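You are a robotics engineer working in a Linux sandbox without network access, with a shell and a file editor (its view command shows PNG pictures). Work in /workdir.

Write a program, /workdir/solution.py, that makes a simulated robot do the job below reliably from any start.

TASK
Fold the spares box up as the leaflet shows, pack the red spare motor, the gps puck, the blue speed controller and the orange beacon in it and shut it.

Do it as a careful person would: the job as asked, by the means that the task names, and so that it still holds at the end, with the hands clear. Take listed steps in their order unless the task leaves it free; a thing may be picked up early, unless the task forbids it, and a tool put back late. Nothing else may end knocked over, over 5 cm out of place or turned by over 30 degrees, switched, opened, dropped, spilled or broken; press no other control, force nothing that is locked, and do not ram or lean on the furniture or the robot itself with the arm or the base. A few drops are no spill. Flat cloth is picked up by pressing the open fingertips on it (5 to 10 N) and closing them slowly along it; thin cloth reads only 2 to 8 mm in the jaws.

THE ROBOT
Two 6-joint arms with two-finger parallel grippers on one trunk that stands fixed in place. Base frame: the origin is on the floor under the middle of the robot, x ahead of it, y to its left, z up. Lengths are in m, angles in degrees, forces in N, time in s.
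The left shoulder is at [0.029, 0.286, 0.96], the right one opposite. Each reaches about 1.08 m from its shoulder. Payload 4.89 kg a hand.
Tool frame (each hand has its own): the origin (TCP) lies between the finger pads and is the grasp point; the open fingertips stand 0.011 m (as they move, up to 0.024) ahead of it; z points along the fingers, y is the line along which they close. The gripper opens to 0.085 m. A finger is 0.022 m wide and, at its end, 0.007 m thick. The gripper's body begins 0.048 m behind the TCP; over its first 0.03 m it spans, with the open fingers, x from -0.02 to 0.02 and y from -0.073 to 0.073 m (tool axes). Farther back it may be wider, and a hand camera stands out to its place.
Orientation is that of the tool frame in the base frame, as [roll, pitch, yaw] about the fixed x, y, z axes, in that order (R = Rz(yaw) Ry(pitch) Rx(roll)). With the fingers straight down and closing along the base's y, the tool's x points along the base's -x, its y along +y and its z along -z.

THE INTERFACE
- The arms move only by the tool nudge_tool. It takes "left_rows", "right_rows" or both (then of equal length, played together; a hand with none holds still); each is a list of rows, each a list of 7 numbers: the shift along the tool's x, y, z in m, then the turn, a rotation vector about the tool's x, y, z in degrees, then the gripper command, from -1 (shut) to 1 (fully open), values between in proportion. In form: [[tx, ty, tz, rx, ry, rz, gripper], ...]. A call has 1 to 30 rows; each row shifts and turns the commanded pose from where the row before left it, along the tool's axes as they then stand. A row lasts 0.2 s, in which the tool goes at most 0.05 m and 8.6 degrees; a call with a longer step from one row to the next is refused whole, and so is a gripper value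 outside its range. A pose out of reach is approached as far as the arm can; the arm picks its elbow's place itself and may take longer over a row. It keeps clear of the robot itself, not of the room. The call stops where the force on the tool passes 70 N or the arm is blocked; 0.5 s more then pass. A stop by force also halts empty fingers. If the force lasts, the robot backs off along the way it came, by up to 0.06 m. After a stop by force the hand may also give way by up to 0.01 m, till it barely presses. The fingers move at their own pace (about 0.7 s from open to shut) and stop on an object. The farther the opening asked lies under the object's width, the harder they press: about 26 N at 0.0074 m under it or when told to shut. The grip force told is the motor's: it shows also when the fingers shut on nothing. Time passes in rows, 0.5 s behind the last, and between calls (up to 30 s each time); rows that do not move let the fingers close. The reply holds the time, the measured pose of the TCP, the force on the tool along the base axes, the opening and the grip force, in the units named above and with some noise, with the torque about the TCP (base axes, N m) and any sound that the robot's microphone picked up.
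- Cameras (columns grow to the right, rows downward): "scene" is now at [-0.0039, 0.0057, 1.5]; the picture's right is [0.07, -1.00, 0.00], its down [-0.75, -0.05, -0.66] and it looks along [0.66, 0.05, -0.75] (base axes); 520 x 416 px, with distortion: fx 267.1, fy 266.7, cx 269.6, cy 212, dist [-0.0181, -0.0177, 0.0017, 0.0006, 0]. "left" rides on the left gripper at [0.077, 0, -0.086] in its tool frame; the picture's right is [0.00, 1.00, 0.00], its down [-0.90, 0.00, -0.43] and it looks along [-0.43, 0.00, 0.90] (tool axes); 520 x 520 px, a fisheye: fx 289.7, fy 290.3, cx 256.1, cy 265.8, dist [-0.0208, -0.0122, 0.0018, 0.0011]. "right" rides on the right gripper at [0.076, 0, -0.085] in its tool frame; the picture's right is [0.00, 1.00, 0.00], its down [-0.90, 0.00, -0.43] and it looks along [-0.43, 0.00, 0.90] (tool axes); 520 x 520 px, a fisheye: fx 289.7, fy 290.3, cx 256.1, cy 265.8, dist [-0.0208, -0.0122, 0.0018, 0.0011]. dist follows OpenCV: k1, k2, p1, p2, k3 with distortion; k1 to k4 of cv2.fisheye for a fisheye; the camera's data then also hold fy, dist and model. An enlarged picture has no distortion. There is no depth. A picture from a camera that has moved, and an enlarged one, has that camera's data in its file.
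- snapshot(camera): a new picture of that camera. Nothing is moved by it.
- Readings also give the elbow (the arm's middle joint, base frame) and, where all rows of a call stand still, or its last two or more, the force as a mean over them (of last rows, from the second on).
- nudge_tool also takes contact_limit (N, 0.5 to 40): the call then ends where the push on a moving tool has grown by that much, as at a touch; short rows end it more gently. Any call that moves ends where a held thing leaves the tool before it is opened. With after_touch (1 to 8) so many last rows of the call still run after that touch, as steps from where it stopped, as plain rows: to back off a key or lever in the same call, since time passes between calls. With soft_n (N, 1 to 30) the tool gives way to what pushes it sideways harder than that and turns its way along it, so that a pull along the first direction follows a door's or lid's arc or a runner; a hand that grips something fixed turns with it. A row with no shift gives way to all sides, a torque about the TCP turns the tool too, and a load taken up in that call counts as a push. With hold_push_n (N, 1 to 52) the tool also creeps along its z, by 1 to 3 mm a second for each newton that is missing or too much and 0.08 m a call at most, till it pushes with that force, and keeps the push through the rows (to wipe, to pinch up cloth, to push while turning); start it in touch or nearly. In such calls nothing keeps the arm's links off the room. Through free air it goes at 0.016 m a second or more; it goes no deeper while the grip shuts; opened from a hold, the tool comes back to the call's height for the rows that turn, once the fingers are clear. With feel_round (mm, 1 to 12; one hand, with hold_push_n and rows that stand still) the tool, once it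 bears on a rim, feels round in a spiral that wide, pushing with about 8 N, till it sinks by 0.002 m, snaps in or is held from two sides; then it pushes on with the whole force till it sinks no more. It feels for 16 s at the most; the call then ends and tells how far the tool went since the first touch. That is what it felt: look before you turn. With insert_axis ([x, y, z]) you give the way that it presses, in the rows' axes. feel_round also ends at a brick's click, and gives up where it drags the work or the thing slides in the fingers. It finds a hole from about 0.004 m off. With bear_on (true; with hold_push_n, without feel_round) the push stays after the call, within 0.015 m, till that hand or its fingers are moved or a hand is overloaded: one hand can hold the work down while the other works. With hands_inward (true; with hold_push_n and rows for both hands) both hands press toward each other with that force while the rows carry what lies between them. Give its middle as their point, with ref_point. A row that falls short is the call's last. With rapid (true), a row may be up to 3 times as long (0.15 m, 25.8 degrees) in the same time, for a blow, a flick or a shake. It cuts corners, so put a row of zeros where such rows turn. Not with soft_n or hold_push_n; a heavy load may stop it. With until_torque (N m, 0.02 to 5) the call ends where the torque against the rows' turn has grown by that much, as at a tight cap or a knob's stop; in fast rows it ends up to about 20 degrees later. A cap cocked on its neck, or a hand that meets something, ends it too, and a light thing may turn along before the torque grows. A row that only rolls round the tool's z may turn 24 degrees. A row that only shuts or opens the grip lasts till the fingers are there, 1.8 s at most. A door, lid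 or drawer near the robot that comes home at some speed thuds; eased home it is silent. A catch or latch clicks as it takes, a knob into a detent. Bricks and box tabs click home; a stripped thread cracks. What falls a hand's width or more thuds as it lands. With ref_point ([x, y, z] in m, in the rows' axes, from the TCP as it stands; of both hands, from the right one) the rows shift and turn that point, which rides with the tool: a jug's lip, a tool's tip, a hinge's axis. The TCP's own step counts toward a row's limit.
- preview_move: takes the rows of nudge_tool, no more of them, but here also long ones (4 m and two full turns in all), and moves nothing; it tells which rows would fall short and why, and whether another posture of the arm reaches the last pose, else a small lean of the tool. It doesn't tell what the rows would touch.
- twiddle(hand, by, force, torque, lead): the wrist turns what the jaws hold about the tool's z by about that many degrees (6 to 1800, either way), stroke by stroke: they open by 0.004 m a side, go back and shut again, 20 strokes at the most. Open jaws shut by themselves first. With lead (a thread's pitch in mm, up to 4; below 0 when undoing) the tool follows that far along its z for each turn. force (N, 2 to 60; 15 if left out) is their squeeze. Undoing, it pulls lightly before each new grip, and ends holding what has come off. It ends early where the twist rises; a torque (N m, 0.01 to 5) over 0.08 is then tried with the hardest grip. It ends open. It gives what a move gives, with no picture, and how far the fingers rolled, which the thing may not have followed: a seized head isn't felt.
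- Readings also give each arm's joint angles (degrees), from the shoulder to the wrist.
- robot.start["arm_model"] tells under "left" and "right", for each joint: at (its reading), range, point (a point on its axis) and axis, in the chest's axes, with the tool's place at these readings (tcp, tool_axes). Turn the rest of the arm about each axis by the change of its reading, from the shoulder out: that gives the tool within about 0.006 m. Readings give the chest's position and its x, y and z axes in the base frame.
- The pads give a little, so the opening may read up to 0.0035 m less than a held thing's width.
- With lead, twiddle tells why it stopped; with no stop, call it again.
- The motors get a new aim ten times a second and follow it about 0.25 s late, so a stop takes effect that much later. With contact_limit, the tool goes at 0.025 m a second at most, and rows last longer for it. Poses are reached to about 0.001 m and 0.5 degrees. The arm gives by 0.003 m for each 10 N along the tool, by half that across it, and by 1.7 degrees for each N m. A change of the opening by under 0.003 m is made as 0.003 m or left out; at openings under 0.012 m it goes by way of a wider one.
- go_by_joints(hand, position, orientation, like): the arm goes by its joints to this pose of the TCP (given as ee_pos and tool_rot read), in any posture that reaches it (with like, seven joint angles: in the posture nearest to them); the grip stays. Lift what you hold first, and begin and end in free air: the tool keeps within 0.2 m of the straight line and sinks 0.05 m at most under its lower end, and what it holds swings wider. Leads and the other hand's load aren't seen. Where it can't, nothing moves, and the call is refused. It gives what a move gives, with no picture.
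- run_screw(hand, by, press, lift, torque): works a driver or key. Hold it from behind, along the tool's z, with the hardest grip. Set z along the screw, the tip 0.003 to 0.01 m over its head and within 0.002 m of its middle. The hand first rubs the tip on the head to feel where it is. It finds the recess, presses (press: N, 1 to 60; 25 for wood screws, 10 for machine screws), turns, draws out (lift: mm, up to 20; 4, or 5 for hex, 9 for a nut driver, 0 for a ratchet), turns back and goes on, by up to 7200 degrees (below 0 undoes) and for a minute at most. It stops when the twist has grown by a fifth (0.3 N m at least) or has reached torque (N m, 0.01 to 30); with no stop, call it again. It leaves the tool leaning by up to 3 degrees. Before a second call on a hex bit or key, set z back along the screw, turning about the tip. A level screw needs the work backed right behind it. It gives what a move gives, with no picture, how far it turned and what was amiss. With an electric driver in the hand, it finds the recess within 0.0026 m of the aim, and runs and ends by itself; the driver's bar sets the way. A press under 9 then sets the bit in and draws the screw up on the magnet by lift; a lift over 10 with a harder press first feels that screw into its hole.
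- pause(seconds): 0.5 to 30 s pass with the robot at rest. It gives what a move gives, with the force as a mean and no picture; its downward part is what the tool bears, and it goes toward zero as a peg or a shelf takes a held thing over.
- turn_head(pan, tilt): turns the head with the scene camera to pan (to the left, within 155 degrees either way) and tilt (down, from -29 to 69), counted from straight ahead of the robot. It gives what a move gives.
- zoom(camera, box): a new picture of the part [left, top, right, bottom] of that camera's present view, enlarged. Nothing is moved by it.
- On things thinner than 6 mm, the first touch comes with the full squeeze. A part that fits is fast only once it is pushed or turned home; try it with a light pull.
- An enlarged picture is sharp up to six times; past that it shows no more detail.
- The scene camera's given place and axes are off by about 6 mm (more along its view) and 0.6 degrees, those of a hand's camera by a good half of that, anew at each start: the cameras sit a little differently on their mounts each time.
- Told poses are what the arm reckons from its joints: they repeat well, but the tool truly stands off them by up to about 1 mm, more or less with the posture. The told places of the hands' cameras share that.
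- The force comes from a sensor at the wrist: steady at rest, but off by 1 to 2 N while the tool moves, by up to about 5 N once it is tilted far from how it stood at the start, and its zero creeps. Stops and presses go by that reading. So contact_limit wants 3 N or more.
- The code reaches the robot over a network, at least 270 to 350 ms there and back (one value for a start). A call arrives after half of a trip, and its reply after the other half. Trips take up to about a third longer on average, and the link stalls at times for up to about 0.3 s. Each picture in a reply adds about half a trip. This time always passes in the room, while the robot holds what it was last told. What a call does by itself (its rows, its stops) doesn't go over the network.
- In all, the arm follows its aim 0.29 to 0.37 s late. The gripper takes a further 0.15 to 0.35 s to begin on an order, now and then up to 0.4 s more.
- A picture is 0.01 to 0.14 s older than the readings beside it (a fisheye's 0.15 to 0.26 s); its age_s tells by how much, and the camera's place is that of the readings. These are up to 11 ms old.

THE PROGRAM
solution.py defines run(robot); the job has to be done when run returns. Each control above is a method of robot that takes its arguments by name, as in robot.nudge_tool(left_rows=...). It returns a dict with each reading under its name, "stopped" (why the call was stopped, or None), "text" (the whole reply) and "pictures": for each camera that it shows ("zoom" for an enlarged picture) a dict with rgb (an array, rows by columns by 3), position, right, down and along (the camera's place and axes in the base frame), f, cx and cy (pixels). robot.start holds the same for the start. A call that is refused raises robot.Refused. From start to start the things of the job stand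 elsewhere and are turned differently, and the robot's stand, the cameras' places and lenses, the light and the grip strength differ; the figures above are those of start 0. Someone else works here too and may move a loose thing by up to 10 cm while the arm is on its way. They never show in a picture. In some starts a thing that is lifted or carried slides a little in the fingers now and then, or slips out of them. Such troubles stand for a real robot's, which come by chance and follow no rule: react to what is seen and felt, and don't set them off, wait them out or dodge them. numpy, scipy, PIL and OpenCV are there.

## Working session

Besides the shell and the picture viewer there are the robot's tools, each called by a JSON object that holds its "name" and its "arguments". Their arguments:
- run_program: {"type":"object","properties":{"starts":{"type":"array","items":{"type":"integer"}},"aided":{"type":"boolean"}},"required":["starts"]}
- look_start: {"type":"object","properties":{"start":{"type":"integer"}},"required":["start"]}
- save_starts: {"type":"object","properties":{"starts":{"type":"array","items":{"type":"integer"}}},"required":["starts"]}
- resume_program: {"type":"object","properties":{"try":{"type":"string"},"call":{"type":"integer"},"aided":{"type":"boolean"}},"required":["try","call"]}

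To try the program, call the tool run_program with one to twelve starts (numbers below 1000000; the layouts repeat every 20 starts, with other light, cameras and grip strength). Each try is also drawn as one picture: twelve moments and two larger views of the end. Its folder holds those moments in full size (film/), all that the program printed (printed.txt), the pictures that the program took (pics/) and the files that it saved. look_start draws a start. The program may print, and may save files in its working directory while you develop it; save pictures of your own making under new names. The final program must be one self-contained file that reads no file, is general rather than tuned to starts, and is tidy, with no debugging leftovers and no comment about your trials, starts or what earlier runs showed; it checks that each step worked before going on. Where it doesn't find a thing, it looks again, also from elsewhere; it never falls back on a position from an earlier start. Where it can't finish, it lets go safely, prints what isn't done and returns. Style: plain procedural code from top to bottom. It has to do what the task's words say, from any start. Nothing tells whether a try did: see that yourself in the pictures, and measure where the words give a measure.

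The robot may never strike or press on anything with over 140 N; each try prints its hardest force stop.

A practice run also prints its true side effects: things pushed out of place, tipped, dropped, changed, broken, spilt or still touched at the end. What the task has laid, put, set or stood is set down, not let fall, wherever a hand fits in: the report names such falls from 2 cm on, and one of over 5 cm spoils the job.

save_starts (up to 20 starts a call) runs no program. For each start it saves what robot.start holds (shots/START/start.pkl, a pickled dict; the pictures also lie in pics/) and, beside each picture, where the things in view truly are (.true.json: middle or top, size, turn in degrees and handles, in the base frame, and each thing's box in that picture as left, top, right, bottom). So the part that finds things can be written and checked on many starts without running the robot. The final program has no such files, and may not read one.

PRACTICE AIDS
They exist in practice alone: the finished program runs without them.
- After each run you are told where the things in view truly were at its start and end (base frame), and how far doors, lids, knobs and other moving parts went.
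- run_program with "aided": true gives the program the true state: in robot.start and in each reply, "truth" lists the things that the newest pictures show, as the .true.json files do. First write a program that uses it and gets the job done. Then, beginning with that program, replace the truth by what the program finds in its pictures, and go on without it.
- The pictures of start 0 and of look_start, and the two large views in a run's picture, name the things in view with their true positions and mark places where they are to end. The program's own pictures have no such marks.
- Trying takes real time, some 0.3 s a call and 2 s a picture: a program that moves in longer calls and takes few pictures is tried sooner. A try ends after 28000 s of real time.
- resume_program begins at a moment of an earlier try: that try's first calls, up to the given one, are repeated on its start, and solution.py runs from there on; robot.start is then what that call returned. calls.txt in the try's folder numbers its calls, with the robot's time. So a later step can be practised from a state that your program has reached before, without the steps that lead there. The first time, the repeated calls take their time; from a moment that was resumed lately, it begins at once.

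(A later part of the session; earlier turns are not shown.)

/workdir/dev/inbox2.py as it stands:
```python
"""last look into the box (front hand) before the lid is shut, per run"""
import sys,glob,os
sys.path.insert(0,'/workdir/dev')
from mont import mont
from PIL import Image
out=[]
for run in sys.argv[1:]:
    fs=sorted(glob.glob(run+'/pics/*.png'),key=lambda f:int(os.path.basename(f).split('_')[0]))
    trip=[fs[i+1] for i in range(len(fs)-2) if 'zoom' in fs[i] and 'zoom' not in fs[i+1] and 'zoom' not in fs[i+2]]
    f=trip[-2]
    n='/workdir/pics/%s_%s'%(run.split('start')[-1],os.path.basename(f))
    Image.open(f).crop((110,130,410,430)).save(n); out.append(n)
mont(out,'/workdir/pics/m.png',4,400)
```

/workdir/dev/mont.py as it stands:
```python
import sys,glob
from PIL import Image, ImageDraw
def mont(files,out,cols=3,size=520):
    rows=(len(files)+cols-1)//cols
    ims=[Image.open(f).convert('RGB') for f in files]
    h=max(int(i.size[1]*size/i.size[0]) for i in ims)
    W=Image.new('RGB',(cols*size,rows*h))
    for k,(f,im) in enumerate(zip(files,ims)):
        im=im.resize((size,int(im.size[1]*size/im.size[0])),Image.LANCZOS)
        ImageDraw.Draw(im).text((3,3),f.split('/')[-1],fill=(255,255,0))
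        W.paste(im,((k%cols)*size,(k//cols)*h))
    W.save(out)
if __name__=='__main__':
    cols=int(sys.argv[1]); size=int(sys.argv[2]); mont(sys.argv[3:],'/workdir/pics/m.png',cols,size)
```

{"name": "run_program", "arguments": {"starts": [712,713,714,715,716,717,718,719,722,726,730,734]}}

```text
start 712: the program ran to its end; ended at 880 s after 401 calls; force stops 0; side effects: none; picture: runs/083_start712/film.png
truly, at the start (base frame, m): spares box middle [0.529, 0.009, 0.741], turned 151.0 degrees; red spare motor middle [0.711, -0.118, 0.751], turned -83.0 degrees; spares box inside top [0.528, 0.008, 0.743], turned 151.0 degrees; gps puck middle [0.68, -0.202, 0.749], turned 151.0 degrees; blue speed controller middle [0.635, 0.275, 0.748], turned -95.0 degrees; orange beacon middle [0.721, 0.15, 0.749], turned -177.0 degrees; spares box left back ear middle [0.58, -0.136, 0.741], turned to 0.0 degrees (shut 90.0, open 0.0); spares box left lid wing middle [0.522, -0.217, 0.741], turned to 0.0 degrees (shut 90.0, open 0.0); box leaflet middle [0.878, -0.114, 0.873], turned -87.0 degrees; spares box inner wall middle [0.606, 0.145, 0.741], turned to -0.0 degrees (shut 90.0, open 0.0); spares box left side middle [0.63, -0.048, 0.741], turned to 0.0 degrees (shut 90.0, open 0.0); spares box wall top middle [0.592, 0.122, 0.741], turned to -0.0 degrees (shut 90.0, open 0.0); spares box right front ear middle [0.478, 0.155, 0.741], turned to -0.0 degrees (shut 90.0, open 0.0); spares box back wall middle [0.479, -0.079, 0.741], turned to -0.0 degrees (shut 90.0, open 0.0); spares box front wall middle [0.579, 0.097, 0.741], turned to -0.0 degrees (shut 90.0, open 0.0); spares box lid middle [0.432, -0.163, 0.741], turned to -0.0 degrees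 (shut 90.0, open 0.0)
truly, at the end (base frame, m): spares box middle [0.524, 0.062, 0.741], turned 179.0 degrees; spares box wall top middle [0.526, 0.135, 0.791], turned to 86.0 degrees (shut 90.0, open 0.0); spares box front wall middle [0.526, 0.138, 0.766], turned to 89.4 degrees (shut 90.0, open 0.0); spares box inner wall middle [0.526, 0.131, 0.767], turned to 93.2 degrees (shut 90.0, open 0.0); spares box lid flap middle [0.525, 0.127, 0.769], turned to 86.7 degrees (shut 90.0, open 0.0); orange push-on propeller middle [0.557, 0.675, 0.761], turned 0.0 degrees; green push-on propeller middle [0.607, 0.675, 0.761], turned 0.0 degrees; spares box right side middle [0.432, 0.063, 0.766], turned to 89.3 degrees (shut 90.0, open 0.0); spares box right lid wing middle [0.44, 0.059, 0.772], turned to 100.5 degrees (shut 90.0, open 0.0); spares box lid middle [0.524, 0.054, 0.79], turned to 92.9 degrees (shut 90.0, open 0.0); green push-on propeller middle [0.657, 0.675, 0.761], turned 0.0 degrees; spares box left side middle [0.616, 0.06, 0.766], turned to 89.3 degrees (shut 90.0, open 0.0)
truly, parts that move: spares box left back ear turns from 90 (shut) to 0 (open) degrees: 0 at the start, -27.6 to 149.6 on the way, 89.4 at the end; spares box left lid wing turns from 90 (shut) to 0 (open) degrees: 0 at the start, 0 to 171 on the way, 101 at the end; spares box inner wall turns from 90 (shut) to 0 (open) degrees: -0 at the start, -0 to 108.7 on the way, 93.2 at the end; spares box left side turns from 90 (shut) to 0 (open) degrees: 0 at the start, 0 to 146.1 on the way, 89.3 at the end; spares box wall top turns from 90 (shut) to 0 (open) degrees: -0 at the start, -0 to 98.5 on the way, 86 at the end; spares box right front ear turns from 90 (shut) to 0 (open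) degrees: -0 at the start, -27.6 to 149.3 on the way, 89.6 at the end; spares box back wall turns from 90 (shut) to 0 (open) degrees: -0 at the start, -0.5 to 90.5 on the way, 87.5 at the end; spares box front wall turns from 90 (shut) to 0 (open) degrees: -0 at the start, -0.2 to 90.7 on the way, 89.4 at the end

start 713: the program ran to its end; ended at 947 s after 418 calls; force stops 0; side effects: none; picture: runs/083_start713/film.png
truly, at the start (base frame, m): spares box middle [0.471, -0.061, 0.741], turned 152.0 degrees; red spare motor middle [0.615, -0.274, 0.751], turned 179.0 degrees; spares box inside top [0.47, -0.062, 0.743], turned 152.0 degrees; gps puck middle [0.662, -0.348, 0.749], turned -4.0 degrees; blue speed controller middle [0.458, 0.191, 0.748], turned -98.0 degrees; orange beacon middle [0.543, 0.186, 0.749], turned 132.0 degrees; spares box inner wall middle [0.544, 0.078, 0.741], turned to -0.0 degrees (shut 90.0, open 0.0); spares box wall top middle [0.531, 0.054, 0.741], turned to -0.0 degrees (shut 90.0, open 0.0); spares box front wall middle [0.518, 0.029, 0.741], turned to -0.0 degrees (shut 90.0, open 0.0); spares box right front ear middle [0.416, 0.084, 0.741], turned to -0.0 degrees (shut 90.0, open 0.0); spares box left front ear middle [0.621, -0.024, 0.741], turned to -0.0 degrees (shut 90.0, open 0.0); spares box left back ear middle [0.527, -0.204, 0.741], turned to 0.0 degrees (shut 90.0, open 0.0); spares box left lid wing middle [0.472, -0.287, 0.741], turned to 0.0 degrees (shut 90.0, open 0.0); spares box left side middle [0.574, -0.115, 0.741], turned to 0.0 degrees (shut 90.0, open 0.0); box leaflet middle [0.812, -0.006, 0.873], turned -79.0 degrees; spares box right side middle [0.368, -0.007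, 0.741], turned to 0.0 degrees (shut 90.0, open 0.0)
truly, at the end (base frame, m): spares box middle [0.511, 0.036, 0.741], turned 179.0 degrees; orange push-on propeller middle [0.507, 0.575, 0.761], turned 0.0 degrees; green push-on propeller middle [0.557, 0.575, 0.761], turned 0.0 degrees; green push-on propeller middle [0.607, 0.575, 0.761], turned 0.0 degrees; orange push-on propeller middle [0.657, 0.575, 0.761], turned 0.0 degrees; spares box wall top middle [0.513, 0.11, 0.791], turned to 87.8 degrees (shut 90.0, open 0.0); propeller board middle [0.647, 0.575, 0.754], turned -90.0 degrees; gold thumb nut middle [0.712, 0.515, 0.759], turned 90.0 degrees; spares box front wall middle [0.513, 0.113, 0.766], turned to 89.4 degrees (shut 90.0, open 0.0); spares box inner wall middle [0.513, 0.106, 0.767], turned to 91.4 degrees (shut 90.0, open 0.0); spares box lid flap middle [0.513, 0.101, 0.769], turned to 86.7 degrees (shut 90.0, open 0.0); gps mast middle [0.777, 0.517, 0.79], turned 90.0 degrees; gold thumb nut middle [0.712, 0.573, 0.759], turned 90.0 degrees; spares box lid middle [0.511, 0.029, 0.79], turned to 93.0 degrees (shut 90.0, open 0.0); spares box right side middle [0.42, 0.038, 0.766], turned to 89.4 degrees (shut 90.0, open 0.0); spares box right lid wing middle [0.428, 0.034, 0.771], turned to 100.4 degrees (shut 90.0, open 0.0)
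truly, parts that move: spares box inner wall turns from 90 (shut) to 0 (open) degrees: -0 at the start, -0 to 109.4 on the way, 91.4 at the end; spares box wall top turns from 90 (shut) to 0 (open) degrees: -0 at the start, -0 to 98.6 on the way, 87.8 at the end; spares box front wall turns from 90 (shut) to 0 (open) degrees: -0 at the start, -0.2 to 90.6 on the way, 89.4 at the end; spares box right front ear turns from 90 (shut) to 0 (open) degrees: -0 at the start, -24.6 to 148.6 on the way, 89.6 at the end; spares box left front ear turns from 90 (shut) to 0 (open) degrees: -0 at the start, -24.5 to 149.5 on the way, 89.6 at the end; spares box left back ear turns from 90 (shut) to 0 (open) degrees: 0 at the start, -24.5 to 151.5 on the way, 89.4 at the end; spares box left lid wing turns from 90 (shut) to 0 (open) degrees: 0 at the start, 0 to 171.2 on the way, 101.1 at the end; spares box left side turns from 90 (shut) to 0 (open) degrees: 0 at the start, 0 to 145 on the way, 89.4 at the end

start 714: the program ran to its end; ended at 808 s after 384 calls; force stops 0; side effects: none; picture: runs/083_start714/film.png
truly, at the start (base frame, m): spares box middle [0.47, 0.108, 0.741], turned -164.0 degrees; red spare motor middle [0.415, -0.203, 0.751], turned -156.0 degrees; spares box inside top [0.47, 0.106, 0.743], turned -164.0 degrees; gps puck middle [0.704, -0.019, 0.749], turned -48.0 degrees; blue speed controller middle [0.432, 0.338, 0.748], turned -117.0 degrees; orange beacon middle [0.587, 0.343, 0.749], turned 146.0 degrees; spares box lid flap middle [0.548, -0.17, 0.741], turned to 0.0 degrees (shut 90.0, open 0.0); spares box lid middle [0.523, -0.082, 0.741], turned to 0.0 degrees (shut 90.0, open 0.0); spares box left lid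 wing middle [0.626, -0.057, 0.741], turned to 0.0 degrees (shut 90.0, open 0.0); spares box right lid wing middle [0.422, -0.114, 0.741], turned to 0.0 degrees (shut 90.0, open 0.0); spares box back wall middle [0.497, 0.01, 0.741], turned to -0.0 degrees (shut 90.0, open 0.0); spares box left back ear middle [0.609, 0.042, 0.741], turned to 0.0 degrees (shut 90.0, open 0.0); spares box right back ear middle [0.385, -0.021, 0.741], turned to 0.0 degrees (shut 90.0, open 0.0); spares box left front ear middle [0.554, 0.238, 0.741], turned to -0.0 degrees (shut 90.0, open 0.0); spares box inner wall middle [0.428, 0.259, 0.741], turned to -0.0 degrees (shut 90.0, open 0.0); spares box wall top middle [0.435, 0.232, 0.741], turned to -0.0 degrees (shut 90.0, open 0.0)
truly, at the end (base frame, m): spares box middle [0.505, 0.071, 0.741], turned -179.0 degrees; spares box inside top [0.506, 0.07, 0.743], turned -179.0 degrees; spares box wall top middle [0.504, 0.145, 0.791], turned to 86.8 degrees (shut 90.0, open 0.0); spares box front wall middle [0.504, 0.148, 0.766], turned to 89.4 degrees (shut 90.0, open 0.0); spares box inner wall middle [0.504, 0.141, 0.767], turned to 92.4 degrees (shut 90.0, open 0.0); spares box lid flap middle [0.504, 0.137, 0.769], turned to 86.5 degrees (shut 90.0, open 0.0); spares box lid middle [0.506, 0.064, 0.79], turned to 93.2 degrees (shut 90.0, open 0.0); spares box right lid wing middle [0.422, 0.066, 0.771], turned to 100.5 degrees (shut 90.0, open 0.0); spares box right side middle [0.414, 0.07, 0.766], turned to 89.3 degrees (shut 90.0, open 0.0); orange push-on propeller middle [0.507, 0.725, 0.761], turned 0.0 degrees; green push-on propeller middle [0.557, 0.725, 0.761], turned 0.0 degrees; spares box left side middle [0.597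, 0.073, 0.766], turned to 89.3 degrees (shut 90.0, open 0.0); green push-on propeller middle [0.607, 0.725, 0.761], turned 0.0 degrees
truly, parts that move: spares box lid flap turns from 90 (shut) to 0 (open) degrees: 0 at the start, 0 to 101.2 on the way, 86.5 at the end; spares box lid turns from 90 (shut) to 0 (open) degrees: 0 at the start, -0.1 to 93.2 on the way, 93.2 at the end; spares box left lid wing turns from 90 (shut) to 0 (open) degrees: 0 at the start, 0 to 169.1 on the way, 100.1 at the end; spares box right lid wing turns from 90 (shut) to 0 (open) degrees: 0 at the start, 0 to 169.9 on the way, 100.5 at the end; spares box back wall turns from 90 (shut) to 0 (open) degrees: -0 at the start, -0.4 to 90.5 on the way, 87.5 at the end; spares box left back ear turns from 90 (shut) to 0 (open) degrees: 0 at the start, -27.9 to 150 on the way, 89.4 at the end; spares box right back ear turns from 90 (shut) to 0 (open) degrees: 0 at the start, -25.1 to 152 on the way, 89.4 at the end; spares box left front ear turns from 90 (shut) to 0 (open) degrees: -0 at the start, -27.9 to 148.3 on the way, 89.6 at the end
While making room: the red spare motor is not where it was seen.

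start 715: the program ran to its end; ended at 874 s after 420 calls; force stops 0; side effects: none; picture: runs/083_start715/film.png
truly, at the start (base frame, m): spares box middle [0.502, -0.007, 0.741], turned 151.0 degrees; red spare motor middle [0.713, -0.203, 0.751], turned 39.0 degrees; spares box inside top [0.501, -0.009, 0.743], turned 151.0 degrees; gps puck middle [0.638, -0.186, 0.749], turned -41.0 degrees; blue speed controller middle [0.683, 0.219, 0.748], turned -36.0 degrees; orange beacon middle [0.708, 0.129, 0.749], turned 16.0 degrees; spares box inner wall middle [0.577, 0.13, 0.741], turned to 0.0 degrees (shut 90.0, open 0.0); spares box wall top middle [0.564, 0.106, 0.741], turned to -0.0 degrees (shut 90.0, open 0.0); spares box left lid wing middle [0.499, -0.234, 0.741], turned to 0.0 degrees (shut 90.0, open 0.0); gps mast middle [0.777, 0.517, 0.79], turned 90.0 degrees; spares box left front ear middle [0.653, 0.027, 0.741], turned to -0.0 degrees (shut 90.0, open 0.0); spares box front wall middle [0.55, 0.081, 0.741], turned to -0.0 degrees (shut 90.0, open 0.0); spares box left back ear middle [0.555, -0.151, 0.741], turned to 0.0 degrees (shut 90.0, open 0.0); gold thumb nut middle [0.712, 0.515, 0.759], turned 90.0 degrees; spares box lid middle [0.407, -0.181, 0.741], turned to 0.0 degrees (shut 90.0, open 0.0); spares box right front ear middle [0.449, 0.138, 0.741], turned to -0.0 degrees (shut 90.0, open 0.0)
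truly, at the end (base frame, m): spares box middle [0.511, 0.039, 0.741], turned 179.0 degrees; spares box inside top [0.511, 0.037, 0.743], turned 179.0 degrees; orange push-on propeller middle [0.507, 0.575, 0.761], turned 0.0 degrees; green push-on propeller middle [0.557, 0.575, 0.761], turned 0.0 degrees; green push-on propeller middle [0.607, 0.575, 0.761], turned 0.0 degrees; spares box wall top middle [0.511, 0.112, 0.791], turned to 87.4 degrees (shut 90.0, open 0.0); orange push-on propeller middle [0.657, 0.575, 0.761], turned 0.0 degrees; propeller board middle [0.647, 0.575, 0.754], turned -90.0 degrees; spares box front wall middle [0.511, 0.116, 0.766], turned to 89.4 degrees (shut 90.0, open 0.0); gold thumb nut middle [0.712, 0.515, 0.759], turned 90.0 degrees; spares box inner wall middle [0.511, 0.109, 0.767], turned to 91.8 degrees (shut 90.0, open 0.0); spares box lid flap middle [0.511, 0.104, 0.769], turned to 86.5 degrees (shut 90.0, open 0.0); gps mast middle [0.777, 0.517, 0.79], turned 90.0 degrees; gold thumb nut middle [0.712, 0.573, 0.759], turned 90.0 degrees; spares box lid middle [0.51, 0.032, 0.79], turned to 93.1 degrees (shut 90.0, open 0.0); spares box right side middle [0.419, 0.04, 0.766], turned to 89.3 degrees (shut 90.0, open 0.0)
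truly, parts that move: spares box inner wall turns from 90 (shut) to 0 (open) degrees: 0 at the start, 0 to 108.8 on the way, 91.8 at the end; spares box wall top turns from 90 (shut) to 0 (open) degrees: -0 at the start, -0 to 98.4 on the way, 87.4 at the end; spares box left lid wing turns from 90 (shut) to 0 (open) degrees: 0 at the start, 0 to 171 on the way, 101 at the end; spares box left front ear turns from 90 (shut) to 0 (open) degrees: -0 at the start, -27.9 to 149.8 on the way, 89.6 at the end; spares box front wall turns from 90 (shut) to 0 (open) degrees: -0 at the start, -0.2 to 90.5 on the way, 89.4 at the end; spares box left back ear turns from 90 (shut) to 0 (open) degrees: 0 at the start, -27.9 to 149.9 on the way, 89.4 at the end; spares box lid turns from 90 (shut) to 0 (open) degrees: 0 at the start, -0.1 to 93.1 on the way, 93.1 at the end; spares box right front ear turns from 90 (shut) to 0 (open) degrees: -0 at the start, -24.6 to 150.6 on the way, 89.6 at the end
While packing: the grip missed the blue speed controller.

start 716: the program ran to its end; ended at 825 s after 361 calls; force stops 0; side effects: none; picture: runs/083_start716/film.png
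truly, at the start (base frame, m): spares box middle [0.478, -0.025, 0.741], turned -171.0 degrees; red spare motor middle [0.672, -0.267, 0.751], turned -15.0 degrees; spares box inside top [0.479, -0.026, 0.743], turned -171.0 degrees; gps puck middle [0.781, -0.37, 0.749], turned -140.0 degrees; blue speed controller middle [0.699, 0.09, 0.748], turned -141.0 degrees; orange beacon middle [0.695, -0.042, 0.749], turned 178.0 degrees; spares box left front ear middle [0.576, 0.095, 0.741], turned to -0.0 degrees (shut 90.0, open 0.0); spares box wall top middle [0.457, 0.103, 0.741], turned to -0.0 degrees (shut 90.0, open 0.0); spares box front wall middle [0.462, 0.075, 0.741], turned to -0.0 degrees (shut 90.0, open 0.0); spares box inner wall middle [0.453, 0.13, 0.741], turned to -0.0 degrees (shut 90.0, open 0.0); spares box left side middle [0.593, -0.006, 0.741], turned to 0.0 degrees (shut 90.0, open 0.0); spares box lid flap middle [0.526, -0.31, 0.741], turned to 0.0 degrees (shut 90.0, open 0.0); spares box lid middle [0.511, -0.219, 0.741], turned to 0.0 degrees (shut 90.0, open 0.0); spares box left lid wing middle [0.616, -0.205, 0.741], turned to 0.0 degrees (shut 90.0, open 0.0); spares box right front ear middle [0.347, 0.057, 0.741], turned to -0.0 degrees (shut 90.0, open 0.0); spares box left back ear middle [0.609, -0.105, 0.741], turned to 0.0 degrees (shut 90.0, open 0.0)
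truly, at the end (base frame, m): spares box middle [0.505, 0.037, 0.741], turned -179.0 degrees; spares box inside top [0.505, 0.035, 0.743], turned -179.0 degrees; orange push-on propeller middle [0.507, 0.575, 0.761], turned 0.0 degrees; green push-on propeller middle [0.557, 0.575, 0.761], turned 0.0 degrees; green push-on propeller middle [0.607, 0.575, 0.761], turned 0.0 degrees; spares box wall top middle [0.504, 0.11, 0.791], turned to 87.8 degrees (shut 90.0, open 0.0); orange push-on propeller middle [0.657, 0.575, 0.761], turned 0.0 degrees; propeller board middle [0.647, 0.575, 0.754], turned -90.0 degrees; gold thumb nut middle [0.712, 0.515, 0.759], turned 90.0 degrees; spares box front wall middle [0.504, 0.113, 0.766], turned to 89.4 degrees (shut 90.0, open 0.0); spares box inner wall middle [0.504, 0.106, 0.767], turned to 91.4 degrees (shut 90.0, open 0.0); spares box lid flap middle [0.504, 0.102, 0.769], turned to 86.6 degrees (shut 90.0, open 0.0); gps mast middle [0.777, 0.517, 0.79], turned 90.0 degrees; gold thumb nut middle [0.712, 0.573, 0.759], turned 90.0 degrees; spares box lid middle [0.505, 0.03, 0.79], turned to 93.1 degrees (shut 90.0, open 0.0); spares box back wall middle [0.507, -0.041, 0.766], turned to 87.5 degrees (shut 90.0, open 0.0)
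truly, parts that move: spares box left front ear turns from 90 (shut) to 0 (open) degrees: -0 at the start, -27.1 to 147.9 on the way, 89.6 at the end; spares box wall top turns from 90 (shut) to 0 (open) degrees: -0 at the start, -0 to 97.8 on the way, 87.8 at the end; spares box front wall turns from 90 (shut) to 0 (open) degrees: -0 at the start, -0.2 to 90.4 on the way, 89.4 at the end; spares box inner wall turns from 90 (shut) to 0 (open) degrees: -0 at the start, -0 to 108.9 on the way, 91.4 at the end; spares box left side turns from 90 (shut) to 0 (open) degrees: 0 at the start, 0 to 145.9 on the way, 89.6 at the end; spares box lid flap turns from 90 (shut) to 0 (open) degrees: 0 at the start, 0 to 98 on the way, 86.6 at the end; spares box lid turns from 90 (shut) to 0 (open) degrees: 0 at the start, -0.1 to 93.1 on the way, 93.1 at the end; spares box left lid wing turns from 90 (shut) to 0 (open) degrees: 0 at the start, 0 to 167.5 on the way, 98.9 at the end

start 717: the program ran to its end; ended at 887 s after 390 calls; force stops 0; side effects: none; picture: runs/083_start717/film.png
truly, at the start (base frame, m): spares box middle [0.498, 0.089, 0.741], turned -166.0 degrees; red spare motor middle [0.705, -0.241, 0.751], turned 53.0 degrees; spares box inside top [0.499, 0.088, 0.743], turned -166.0 degrees; gps puck middle [0.762, -0.132, 0.749], turned -42.0 degrees; blue speed controller middle [0.546, 0.338, 0.748], turned 80.0 degrees; orange beacon middle [0.667, 0.279, 0.749], turned -153.0 degrees; spares box lid flap middle [0.569, -0.191, 0.741], turned to 0.0 degrees (shut 90.0, open 0.0); spares box lid middle [0.546, -0.102, 0.741], turned to 0.0 degrees (shut 90.0, open 0.0); spares box left lid wing middle [0.65, -0.079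, 0.741], turned to 0.0 degrees (shut 90.0, open 0.0); spares box right lid wing middle [0.445, -0.131, 0.741], turned to 0.0 degrees (shut 90.0, open 0.0); spares box back wall middle [0.523, -0.009, 0.741], turned to -0.0 degrees (shut 90.0, open 0.0); spares box left back ear middle [0.635, 0.02, 0.741], turned to 0.0 degrees (shut 90.0, open 0.0); spares box right back ear middle [0.41, -0.037, 0.741], turned to 0.0 degrees (shut 90.0, open 0.0); gps mast middle [0.827, 0.667, 0.79], turned 90.0 degrees; spares box left front ear middle [0.586, 0.217, 0.741], turned to -0.0 degrees (shut 90.0, open 0.0); gold thumb nut middle [0.762, 0.665, 0.759], turned 90.0 degrees
truly, at the end (base frame, m): spares box middle [0.522, 0.067, 0.741], turned -179.0 degrees; spares box inside top [0.522, 0.066, 0.743], turned -179.0 degrees; spares box wall top middle [0.521, 0.141, 0.791], turned to 87.5 degrees (shut 90.0, open 0.0); spares box front wall middle [0.521, 0.144, 0.766], turned to 89.4 degrees (shut 90.0, open 0.0); spares box inner wall middle [0.521, 0.137, 0.767], turned to 91.7 degrees (shut 90.0, open 0.0); spares box lid flap middle [0.521, 0.133, 0.769], turned to 86.5 degrees (shut 90.0, open 0.0); spares box lid middle [0.522, 0.06, 0.79], turned to 93.1 degrees (shut 90.0, open 0.0); spares box right side middle [0.43, 0.066, 0.766], turned to 89.3 degrees (shut 90.0, open 0.0); spares box right lid wing middle [0.438, 0.062, 0.771], turned to 100.1 degrees (shut 90.0, open 0.0); orange push-on propeller middle [0.557, 0.725, 0.761], turned 0.0 degrees; green push-on propeller middle [0.607, 0.725, 0.761], turned 0.0 degrees; spares box left side middle [0.614, 0.069, 0.766], turned to 89.3 degrees (shut 90.0, open 0.0)
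truly, parts that move: spares box lid flap turns from 90 (shut) to 0 (open) degrees: 0 at the start, 0 to 96.9 on the way, 86.5 at the end; spares box lid turns from 90 (shut) to 0 (open) degrees: 0 at the start, -0.1 to 93.1 on the way, 93.1 at the end; spares box left lid wing turns from 90 (shut) to 0 (open) degrees: 0 at the start, 0 to 170.4 on the way, 100.7 at the end; spares box right lid wing turns from 90 (shut) to 0 (open) degrees: 0 at the start, 0 to 169.2 on the way, 100.1 at the end; spares box back wall turns from 90 (shut) to 0 (open) degrees: -0 at the start, -0.7 to 90.5 on the way, 87.5 at the end; spares box left back ear turns from 90 (shut) to 0 (open) degrees: 0 at the start, -27.4 to 149.4 on the way, 89.4 at the end; spares box right back ear turns from 90 (shut) to 0 (open) degrees: 0 at the start, -27.6 to 149.6 on the way, 89.4 at the end; spares box left front ear turns from 90 (shut) to 0 (open) degrees: -0 at the start, -27.5 to 150.8 on the way, 89.6 at the end
While packing: the red spare motor is not where it was seen.
While packing: the red spare motor had to be drawn clear.
While packing: the red spare motor had to be drawn clear.

start 718: the program ran to its end; ended at 925 s after 416 calls; force stops 0; side effects: none; picture: runs/083_start718/film.png
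truly, at the start (base frame, m): spares box middle [0.47, -0.013, 0.741], turned 156.0 degrees; red spare motor middle [0.388, -0.366, 0.751], turned -54.0 degrees; spares box inside top [0.469, -0.014, 0.743], turned 156.0 degrees; gps puck middle [0.576, -0.315, 0.749], turned 17.0 degrees; blue speed controller middle [0.61, 0.181, 0.748], turned 76.0 degrees; orange beacon middle [0.388, 0.194, 0.749], turned -146.0 degrees; spares box inner wall middle [0.533, 0.13, 0.741], turned to -0.0 degrees (shut 90.0, open 0.0); spares box wall top middle [0.522, 0.105, 0.741], turned to -0.0 degrees (shut 90.0, open 0.0); spares box front wall middle [0.511, 0.08, 0.741], turned to -0.0 degrees (shut 90.0, open 0.0); spares box left lid wing middle [0.485, -0.239, 0.741], turned to 0.0 degrees (shut 90.0, open 0.0); spares box left front ear middle [0.617, 0.034, 0.741], turned to -0.0 degrees (shut 90.0, open 0.0); spares box left back ear middle [0.535, -0.152, 0.741], turned to 0.0 degrees (shut 90.0, open 0.0); box leaflet middle [0.832, -0.084, 0.873], turned -77.0 degrees; spares box right front ear middle [0.405, 0.128, 0.741], turned to -0.0 degrees (shut 90.0, open 0.0); spares box left side middle [0.576, -0.06, 0.741], turned to 0.0 degrees (shut 90.0, open 0.0); spares box lid middle [0.39, -0.193, 0.741], turned to -0.0 degrees (shut 90.0, open 0.0)
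truly, at the end (base frame, m): spares box middle [0.512, 0.035, 0.741], turned 179.0 degrees; spares box inside top [0.512, 0.034, 0.743], turned 179.0 degrees; orange push-on propeller middle [0.507, 0.575, 0.761], turned 0.0 degrees; green push-on propeller middle [0.557, 0.575, 0.761], turned 0.0 degrees; green push-on propeller middle [0.607, 0.575, 0.761], turned 0.0 degrees; orange push-on propeller middle [0.657, 0.575, 0.761], turned 0.0 degrees; spares box wall top middle [0.513, 0.109, 0.791], turned to 88.0 degrees (shut 90.0, open 0.0); propeller board middle [0.647, 0.575, 0.754], turned -90.0 degrees; gold thumb nut middle [0.712, 0.515, 0.759], turned 90.0 degrees; spares box front wall middle [0.513, 0.112, 0.766], turned to 89.4 degrees (shut 90.0, open 0.0); spares box inner wall middle [0.513, 0.105, 0.767], turned to 91.2 degrees (shut 90.0, open 0.0); spares box lid flap middle [0.513, 0.1, 0.769], turned to 86.7 degrees (shut 90.0, open 0.0); gps mast middle [0.777, 0.517, 0.79], turned 90.0 degrees; gold thumb nut middle [0.712, 0.573, 0.759], turned 90.0 degrees; spares box lid middle [0.512, 0.028, 0.79], turned to 93.0 degrees (shut 90.0, open 0.0); spares box back wall middle [0.511, -0.042, 0.766], turned to 87.5 degrees (shut 90.0, open 0.0)
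truly, parts that move: spares box inner wall turns from 90 (shut) to 0 (open) degrees: -0 at the start, -0 to 108.1 on the way, 91.2 at the end; spares box wall top turns from 90 (shut) to 0 (open) degrees: -0 at the start, -0 to 98.5 on the way, 88 at the end; spares box front wall turns from 90 (shut) to 0 (open) degrees: -0 at the start, -0.2 to 90.6 on the way, 89.4 at the end; spares box left lid wing turns from 90 (shut) to 0 (open) degrees: 0 at the start, 0 to 169.3 on the way, 100 at the end; spares box left front ear turns from 90 (shut) to 0 (open) degrees: -0 at the start, -24.7 to 151.5 on the way, 89.6 at the end; spares box left back ear turns from 90 (shut) to 0 (open) degrees: 0 at the start, -24.6 to 150.2 on the way, 89.4 at the end; spares box right front ear turns from 90 (shut) to 0 (open) degrees: -0 at the start, -25 to 148.5 on the way, 89.6 at the end; spares box left side turns from 90 (shut) to 0 (open) degrees: 0 at the start, 0 to 145 on the way, 89.3 at the end

start 719: the program ran to its end; ended at 817 s after 370 calls; force stops 0; side effects: none; picture: runs/083_start719/film.png
truly, at the start (base frame, m): spares box middle [0.555, 0.049, 0.741], turned 159.0 degrees; red spare motor middle [0.76, -0.301, 0.751], turned 37.0 degrees; spares box inside top [0.554, 0.048, 0.743], turned 159.0 degrees; gps puck middle [0.498, -0.318, 0.749], turned 129.0 degrees; blue speed controller middle [0.767, 0.253, 0.748], turned -25.0 degrees; orange beacon middle [0.664, 0.276, 0.749], turned 19.0 degrees; spares box inner wall middle [0.612, 0.195, 0.741], turned to -0.0 degrees (shut 90.0, open 0.0); spares box left lid wing middle [0.58, -0.176, 0.741], turned to 0.0 degrees (shut 90.0, open 0.0); spares box wall top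 middle [0.602, 0.17, 0.741], turned to -0.0 degrees (shut 90.0, open 0.0); spares box right front ear middle [0.484, 0.187, 0.741], turned to -0.0 degrees (shut 90.0, open 0.0); spares box front wall middle [0.592, 0.144, 0.741], turned to -0.0 degrees (shut 90.0, open 0.0); spares box left back ear middle [0.626, -0.087, 0.741], turned to 0.0 degrees (shut 90.0, open 0.0); box leaflet middle [0.876, -0.013, 0.873], turned -97.0 degrees; spares box left front ear middle [0.7, 0.102, 0.741], turned to -0.0 degrees (shut 90.0, open 0.0); spares box lid middle [0.483, -0.134, 0.741], turned to -0.0 degrees (shut 90.0, open 0.0); spares box lid flap middle [0.45, -0.22, 0.741], turned to 0.0 degrees (shut 90.0, open 0.0)
truly, at the end (base frame, m): spares box middle [0.577, 0.055, 0.741], turned 179.0 degrees; spares box wall top middle [0.578, 0.129, 0.791], turned to 86.2 degrees (shut 90.0, open 0.0); spares box front wall middle [0.578, 0.132, 0.766], turned to 89.4 degrees (shut 90.0, open 0.0); spares box inner wall middle [0.578, 0.125, 0.767], turned to 93.0 degrees (shut 90.0, open 0.0); spares box lid flap middle [0.578, 0.121, 0.769], turned to 86.8 degrees (shut 90.0, open 0.0); orange push-on propeller middle [0.607, 0.675, 0.761], turned 0.0 degrees; spares box right side middle [0.485, 0.056, 0.766], turned to 89.3 degrees (shut 90.0, open 0.0); spares box right lid wing middle [0.493, 0.052, 0.772], turned to 100.1 degrees (shut 90.0, open 0.0); green push-on propeller middle [0.657, 0.675, 0.761], turned 0.0 degrees; spares box lid middle [0.577, 0.048, 0.79], turned to 92.9 degrees (shut 90.0, open 0.0)
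truly, parts that move: spares box inner wall turns from 90 (shut) to 0 (open) degrees: -0 at the start, -0 to 108.8 on the way, 93 at the end; spares box left lid wing turns from 90 (shut) to 0 (open) degrees: 0 at the start, 0 to 169.6 on the way, 100.1 at the end; spares box wall top turns from 90 (shut) to 0 (open) degrees: -0 at the start, -0 to 98.5 on the way, 86.2 at the end; spares box right front ear turns from 90 (shut) to 0 (open) degrees: -0 at the start, -27.9 to 149.2 on the way, 89.6 at the end; spares box front wall turns from 90 (shut) to 0 (open) degrees: -0 at the start, -0.2 to 90.6 on the way, 89.4 at the end; spares box left back ear turns from 90 (shut) to 0 (open) degrees: 0 at the start, -21.9 to 150.2 on the way, 89.4 at the end; spares box left front ear turns from 90 (shut) to 0 (open) degrees: -0 at the start, -21.9 to 150 on the way, 89.6 at the end; spares box lid turns from 90 (shut) to 0 (open) degrees: -0 at the start, -0.1 to 92.9 on the way, 92.9 at the end

start 722: the program ran to its end; ended at 752 s after 342 calls; force stops 0; side effects: none; picture: runs/083_start722/film.png
truly, at the start (base frame, m): spares box middle [0.529, 0.071, 0.741], turned -176.0 degrees; red spare motor middle [0.662, -0.229, 0.751], turned 39.0 degrees; spares box inside top [0.529, 0.069, 0.743], turned -176.0 degrees; gps puck middle [0.754, -0.094, 0.749], turned -155.0 degrees; blue speed controller middle [0.755, 0.121, 0.748], turned 7.0 degrees; orange beacon middle [0.639, 0.31, 0.749], turned -103.0 degrees; spares box lid flap middle [0.548, -0.217, 0.741], turned to 0.0 degrees (shut 90.0, open 0.0); spares box lid middle [0.542, -0.126, 0.741], turned to 0.0 degrees (shut 90.0, open 0.0); spares box left lid wing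 middle [0.647, -0.122, 0.741], turned to 0.0 degrees (shut 90.0, open 0.0); spares box right lid wing middle [0.436, -0.136, 0.741], turned to 0.0 degrees (shut 90.0, open 0.0); spares box left front ear middle [0.638, 0.18, 0.741], turned to -0.0 degrees (shut 90.0, open 0.0); spares box inner wall middle [0.519, 0.227, 0.741], turned to 0.0 degrees (shut 90.0, open 0.0); spares box back wall middle [0.536, -0.03, 0.741], turned to -0.0 degrees (shut 90.0, open 0.0); spares box wall top middle [0.521, 0.2, 0.741], turned to -0.0 degrees (shut 90.0, open 0.0); spares box front wall middle [0.523, 0.172, 0.741], turned to -0.0 degrees (shut 90.0, open 0.0); spares box left back ear middle [0.651, -0.022, 0.741], turned to 0.0 degrees (shut 90.0, open 0.0)
truly, at the end (base frame, m): spares box middle [0.525, 0.066, 0.741], turned -180.0 degrees; spares box wall top middle [0.525, 0.139, 0.791], turned to 87.7 degrees (shut 90.0, open 0.0); spares box front wall middle [0.525, 0.143, 0.766], turned to 89.4 degrees (shut 90.0, open 0.0); spares box inner wall middle [0.525, 0.135, 0.767], turned to 91.4 degrees (shut 90.0, open 0.0); spares box lid flap middle [0.525, 0.131, 0.769], turned to 86.8 degrees (shut 90.0, open 0.0); spares box lid middle [0.525, 0.059, 0.79], turned to 92.9 degrees (shut 90.0, open 0.0); spares box right lid wing middle [0.441, 0.061, 0.772], turned to 100.3 degrees (shut 90.0, open 0.0); spares box right side middle [0.433, 0.065, 0.766], turned to 89.3 degrees (shut 90.0, open 0.0); orange push-on propeller middle [0.557, 0.725, 0.761], turned 0.0 degrees; green push-on propeller middle [0.607, 0.725, 0.761], turned 0.0 degrees; spares box left lid wing middle [0.609, 0.062, 0.772], turned to 99.6 degrees (shut 90.0, open 0.0); spares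 box left side middle [0.617, 0.066, 0.766], turned to 89.3 degrees (shut 90.0, open 0.0)
truly, parts that move: spares box lid flap turns from 90 (shut) to 0 (open) degrees: 0 at the start, 0 to 98.1 on the way, 86.8 at the end; spares box lid turns from 90 (shut) to 0 (open) degrees: 0 at the start, -0.1 to 92.9 on the way, 92.9 at the end; spares box left lid wing turns from 90 (shut) to 0 (open) degrees: 0 at the start, 0 to 168.8 on the way, 99.6 at the end; spares box right lid wing turns from 90 (shut) to 0 (open) degrees: 0 at the start, 0 to 169.8 on the way, 100.3 at the end; spares box left front ear turns from 90 (shut) to 0 (open) degrees: -0 at the start, -24.5 to 152.5 on the way, 89.6 at the end; spares box inner wall turns from 90 (shut) to 0 (open) degrees: 0 at the start, 0 to 108.5 on the way, 91.4 at the end; spares box back wall turns from 90 (shut) to 0 (open) degrees: -0 at the start, -0.5 to 90.5 on the way, 87.5 at the end; spares box wall top turns from 90 (shut) to 0 (open) degrees: -0 at the start, -0 to 98.6 on the way, 87.7 at the end

start 726: the program ran to its end; ended at 952 s after 435 calls; force stops 0; side effects: none; picture: runs/083_start726/film.png
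truly, at the start (base frame, m): spares box middle [0.461, -0.039, 0.741], turned 149.0 degrees; red spare motor middle [0.598, -0.256, 0.751], turned -74.0 degrees; spares box inside top [0.461, -0.041, 0.743], turned 149.0 degrees; gps puck middle [0.732, -0.276, 0.749], turned 4.0 degrees; blue speed controller middle [0.605, 0.256, 0.748], turned 28.0 degrees; orange beacon middle [0.663, 0.155, 0.749], turned 29.0 degrees; spares box inner wall middle [0.543, 0.095, 0.741], turned to -0.0 degrees (shut 90.0, open 0.0); spares box wall top middle [0.529, 0.071, 0.741], turned to -0.0 degrees (shut 90.0, open 0.0); spares box left back ear middle [0.508, -0.186, 0.741], turned to 0.0 degrees (shut 90.0, open 0.0); spares box front wall middle [0.514, 0.047, 0.741], turned to -0.0 degrees (shut 90.0, open 0.0); spares box left lid wing middle [0.447, -0.265, 0.741], turned to 0.0 degrees (shut 90.0, open 0.0); spares box left front ear middle [0.614, -0.012, 0.741], turned to -0.0 degrees (shut 90.0, open 0.0); box leaflet middle [0.858, -0.015, 0.873], turned -86.0 degrees; spares box left side middle [0.561, -0.1, 0.741], turned to 0.0 degrees (shut 90.0, open 0.0); spares box right front ear middle [0.416, 0.109, 0.741], turned to -0.0 degrees (shut 90.0, open 0.0); spares box back wall middle [0.409, -0.126, 0.741], turned to -0.0 degrees (shut 90.0, open 0.0)
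truly, at the end (base frame, m): spares box middle [0.514, 0.036, 0.741], turned 179.0 degrees; spares box inside top [0.514, 0.034, 0.743], turned 179.0 degrees; orange push-on propeller middle [0.507, 0.575, 0.761], turned 0.0 degrees; green push-on propeller middle [0.557, 0.575, 0.761], turned 0.0 degrees; green push-on propeller middle [0.607, 0.575, 0.761], turned 0.0 degrees; orange push-on propeller middle [0.657, 0.575, 0.761], turned 0.0 degrees; spares box wall top middle [0.516, 0.11, 0.791], turned to 87.4 degrees (shut 90.0, open 0.0); propeller board middle [0.647, 0.575, 0.754], turned -90.0 degrees; gold thumb nut middle [0.712, 0.515, 0.759], turned 90.0 degrees; spares box front wall middle [0.516, 0.113, 0.766], turned to 89.4 degrees (shut 90.0, open 0.0); spares box inner wall middle [0.516, 0.106, 0.767], turned to 91.7 degrees (shut 90.0, open 0.0); spares box lid flap middle [0.516, 0.101, 0.769], turned to 86.6 degrees (shut 90.0, open 0.0); gps mast middle [0.777, 0.517, 0.79], turned 90.0 degrees; gold thumb nut middle [0.712, 0.573, 0.759], turned 90.0 degrees; spares box lid middle [0.514, 0.029, 0.79], turned to 93.1 degrees (shut 90.0, open 0.0); spares box right side middle [0.423, 0.038, 0.766], turned to 89.4 degrees (shut 90.0, open 0.0)
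truly, parts that move: spares box inner wall turns from 90 (shut) to 0 (open) degrees: -0 at the start, -0 to 108.2 on the way, 91.7 at the end; spares box wall top turns from 90 (shut) to 0 (open) degrees: -0 at the start, -0 to 98.5 on the way, 87.4 at the end; spares box left back ear turns from 90 (shut) to 0 (open) degrees: 0 at the start, -27 to 148.8 on the way, 89.4 at the end; spares box front wall turns from 90 (shut) to 0 (open) degrees: -0 at the start, -0.2 to 90.6 on the way, 89.4 at the end; spares box left lid wing turns from 90 (shut) to 0 (open) degrees: 0 at the start, 0 to 170.3 on the way, 100.7 at the end; spares box left front ear turns from 90 (shut) to 0 (open) degrees: -0 at the start, -27 to 151 on the way, 89.6 at the end; spares box left side turns from 90 (shut) to 0 (open) degrees: 0 at the start, 0 to 145.9 on the way, 89.6 at the end; spares box right front ear turns from 90 (shut) to 0 (open) degrees: -0 at the start, -24.3 to 149.6 on the way, 89.6 at the end

start 730: the program ran to its end; ended at 858 s after 377 calls; force stops 0; side effects: none; picture: runs/083_start730/film.png
truly, at the start (base frame, m): spares box middle [0.6, 0.118, 0.741], turned -166.0 degrees; red spare motor middle [0.47, -0.177, 0.751], turned 29.0 degrees; spares box inside top [0.6, 0.117, 0.743], turned -166.0 degrees; gps puck middle [0.548, -0.283, 0.749], turned 141.0 degrees; blue speed controller middle [0.792, 0.065, 0.748], turned 31.0 degrees; orange beacon middle [0.722, 0.331, 0.749], turned -89.0 degrees; spares box left front ear middle [0.687, 0.246, 0.741], turned to -0.0 degrees (shut 90.0, open 0.0); spares box right lid wing middle [0.546, -0.102, 0.741], turned to 0.0 degrees (shut 90.0, open 0.0); spares box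 inner wall middle [0.562, 0.27, 0.741], turned to 0.0 degrees (shut 90.0, open 0.0); spares box wall top middle [0.568, 0.244, 0.741], turned to -0.0 degrees (shut 90.0, open 0.0); spares box front wall middle [0.575, 0.216, 0.741], turned to -0.0 degrees (shut 90.0, open 0.0); spares box lid flap middle [0.67, -0.162, 0.741], turned to 0.0 degrees (shut 90.0, open 0.0); spares box left side middle [0.712, 0.146, 0.741], turned to 0.0 degrees (shut 90.0, open 0.0); spares box lid middle [0.647, -0.073, 0.741], turned to 0.0 degrees (shut 90.0, open 0.0); spares box right back ear middle [0.512, -0.008, 0.741], turned to 0.0 degrees (shut 90.0, open 0.0); spares box back wall middle [0.624, 0.02, 0.741], turned to -0.0 degrees (shut 90.0, open 0.0)
truly, at the end (base frame, m): spares box middle [0.576, 0.091, 0.741], turned 180.0 degrees; spares box wall top middle [0.577, 0.165, 0.791], turned to 87.7 degrees (shut 90.0, open 0.0); spares box front wall middle [0.577, 0.168, 0.766], turned to 89.4 degrees (shut 90.0, open 0.0); spares box inner wall middle [0.577, 0.161, 0.767], turned to 91.5 degrees (shut 90.0, open 0.0); spares box lid flap middle [0.577, 0.157, 0.769], turned to 86.7 degrees (shut 90.0, open 0.0); spares box right side middle [0.484, 0.092, 0.766], turned to 89.3 degrees (shut 90.0, open 0.0); spares box right lid wing middle [0.492, 0.088, 0.771], turned to 99.9 degrees (shut 90.0, open 0.0); orange push-on propeller middle [0.607, 0.675, 0.761], turned 0.0 degrees; spares box lid middle [0.576, 0.084, 0.79], turned to 92.9 degrees (shut 90.0, open 0.0); green push-on propeller middle [0.657, 0.675, 0.761], turned 0.0 degrees; spares box left lid wing middle [0.66, 0.087, 0.772], turned to 100.7 degrees (shut 90.0, open 0.0); spares box left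 side middle [0.668, 0.091, 0.766], turned to 89.3 degrees (shut 90.0, open 0.0)
truly, parts that move: spares box left front ear turns from 90 (shut) to 0 (open) degrees: -0 at the start, -26.3 to 151.4 on the way, 89.6 at the end; spares box right lid wing turns from 90 (shut) to 0 (open) degrees: 0 at the start, 0 to 169.1 on the way, 99.9 at the end; spares box inner wall turns from 90 (shut) to 0 (open) degrees: 0 at the start, 0 to 108.7 on the way, 91.5 at the end; spares box wall top turns from 90 (shut) to 0 (open) degrees: -0 at the start, -0 to 98.5 on the way, 87.7 at the end; spares box front wall turns from 90 (shut) to 0 (open) degrees: -0 at the start, -0.2 to 90.7 on the way, 89.4 at the end; spares box lid flap turns from 90 (shut) to 0 (open) degrees: 0 at the start, 0 to 95.7 on the way, 86.7 at the end; spares box left side turns from 90 (shut) to 0 (open) degrees: 0 at the start, 0 to 145.6 on the way, 89.3 at the end; spares box lid turns from 90 (shut) to 0 (open) degrees: 0 at the start, -0.1 to 92.9 on the way, 92.9 at the end

start 734: the program ran to its end; ended at 817 s after 371 calls; force stops 0; side effects: none; picture: runs/083_start734/film.png
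truly, at the start (base frame, m): spares box middle [0.47, 0.108, 0.741], turned -164.0 degrees; red spare motor middle [0.415, -0.203, 0.751], turned -156.0 degrees; spares box inside top [0.47, 0.106, 0.743], turned -164.0 degrees; gps puck middle [0.704, -0.019, 0.749], turned -48.0 degrees; blue speed controller middle [0.432, 0.338, 0.748], turned -117.0 degrees; orange beacon middle [0.587, 0.343, 0.749], turned 146.0 degrees; gps mast middle [0.777, 0.667, 0.79], turned 90.0 degrees; spares box lid middle [0.523, -0.082, 0.741], turned to 0.0 degrees (shut 90.0, open 0.0); spares box left lid wing middle [0.626, -0.057, 0.741], turned to 0.0 degrees (shut 90.0, open 0.0); spares box back wall middle [0.497, 0.01, 0.741], turned to -0.0 degrees (shut 90.0, open 0.0); spares box lid flap middle [0.548, -0.17, 0.741], turned to 0.0 degrees (shut 90.0, open 0.0); spares box left back ear middle [0.609, 0.042, 0.741], turned to 0.0 degrees (shut 90.0, open 0.0); gold thumb nut middle [0.712, 0.665, 0.759], turned 90.0 degrees; spares box left front ear middle [0.554, 0.238, 0.741], turned to -0.0 degrees (shut 90.0, open 0.0); spares box right lid wing middle [0.422, -0.114, 0.741], turned to 0.0 degrees (shut 90.0, open 0.0); spares box right back ear middle [0.385, -0.021, 0.741], turned to 0.0 degrees (shut 90.0, open 0.0)
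truly, at the end (base frame, m): spares box middle [0.506, 0.065, 0.741], turned -179.0 degrees; spares box wall top middle [0.505, 0.139, 0.791], turned to 87.1 degrees (shut 90.0, open 0.0); spares box front wall middle [0.505, 0.142, 0.766], turned to 89.4 degrees (shut 90.0, open 0.0); spares box inner wall middle [0.505, 0.135, 0.767], turned to 92.1 degrees (shut 90.0, open 0.0); spares box lid flap middle [0.505, 0.131, 0.769], turned to 86.6 degrees (shut 90.0, open 0.0); spares box lid middle [0.506, 0.058, 0.79], turned to 93.0 degrees (shut 90.0, open 0.0); orange push-on propeller middle [0.507, 0.725, 0.761], turned 0.0 degrees; spares box right lid wing middle [0.422, 0.06, 0.771], turned to 100.3 degrees (shut 90.0, open 0.0); spares box right side middle [0.414, 0.064, 0.766], turned to 89.4 degrees (shut 90.0, open 0.0); green push-on propeller middle [0.557, 0.725, 0.761], turned 0.0 degrees; green push-on propeller middle [0.607, 0.725, 0.761], turned 0.0 degrees; spares box left side middle [0.597, 0.066, 0.766], turned to 89.3 degrees (shut 90.0, open 0.0)
truly, parts that move: spares box lid turns from 90 (shut) to 0 (open) degrees: 0 at the start, -0.1 to 93 on the way, 93 at the end; spares box left lid wing turns from 90 (shut) to 0 (open) degrees: 0 at the start, 0 to 168.4 on the way, 99.5 at the end; spares box back wall turns from 90 (shut) to 0 (open) degrees: -0 at the start, -0.7 to 90.5 on the way, 87.5 at the end; spares box lid flap turns from 90 (shut) to 0 (open) degrees: 0 at the start, 0 to 96.9 on the way, 86.6 at the end; spares box left back ear turns from 90 (shut) to 0 (open) degrees: 0 at the start, -22.5 to 148.9 on the way, 89.4 at the end; spares box left front ear turns from 90 (shut) to 0 (open) degrees: -0 at the start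, -22.6 to 150.3 on the way, 89.6 at the end; spares box right lid wing turns from 90 (shut) to 0 (open) degrees: 0 at the start, 0 to 169.8 on the way, 100.3 at the end; spares box right back ear turns from 90 (shut) to 0 (open) degrees: 0 at the start, -27.9 to 149.1 on the way, 89.4 at the end
```

```bash
cd /workdir && python3 dev/inbox2.py runs/083_start* && for d in runs/083_start*; do echo "== $d"; cat $d/printed.txt; done; ls runs/083_start717/film; cmp final.py solution.py && cmp solution.py runs/083_start717/solution.py && echo same
```

```text
== runs/083_start712
== runs/083_start713
== runs/083_start714
While making room: the red spare motor is not where it was seen.
== runs/083_start715
While packing: the grip missed the blue speed controller.
== runs/083_start716
== runs/083_start717
While packing: the red spare motor is not where it was seen.
While packing: the red spare motor had to be drawn clear.
While packing: the red spare motor had to be drawn clear.
== runs/083_start718
== runs/083_start719
== runs/083_start722
== runs/083_start726
== runs/083_start730
== runs/083_start734
00_0s.png
01_37s.png
02_63s.png
03_103s.png
04_149s.png
05_219s.png
06_280s.png
07_389s.png
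08_537s.png
09_704s.png
10_783s.png
11_887s.png
same
```

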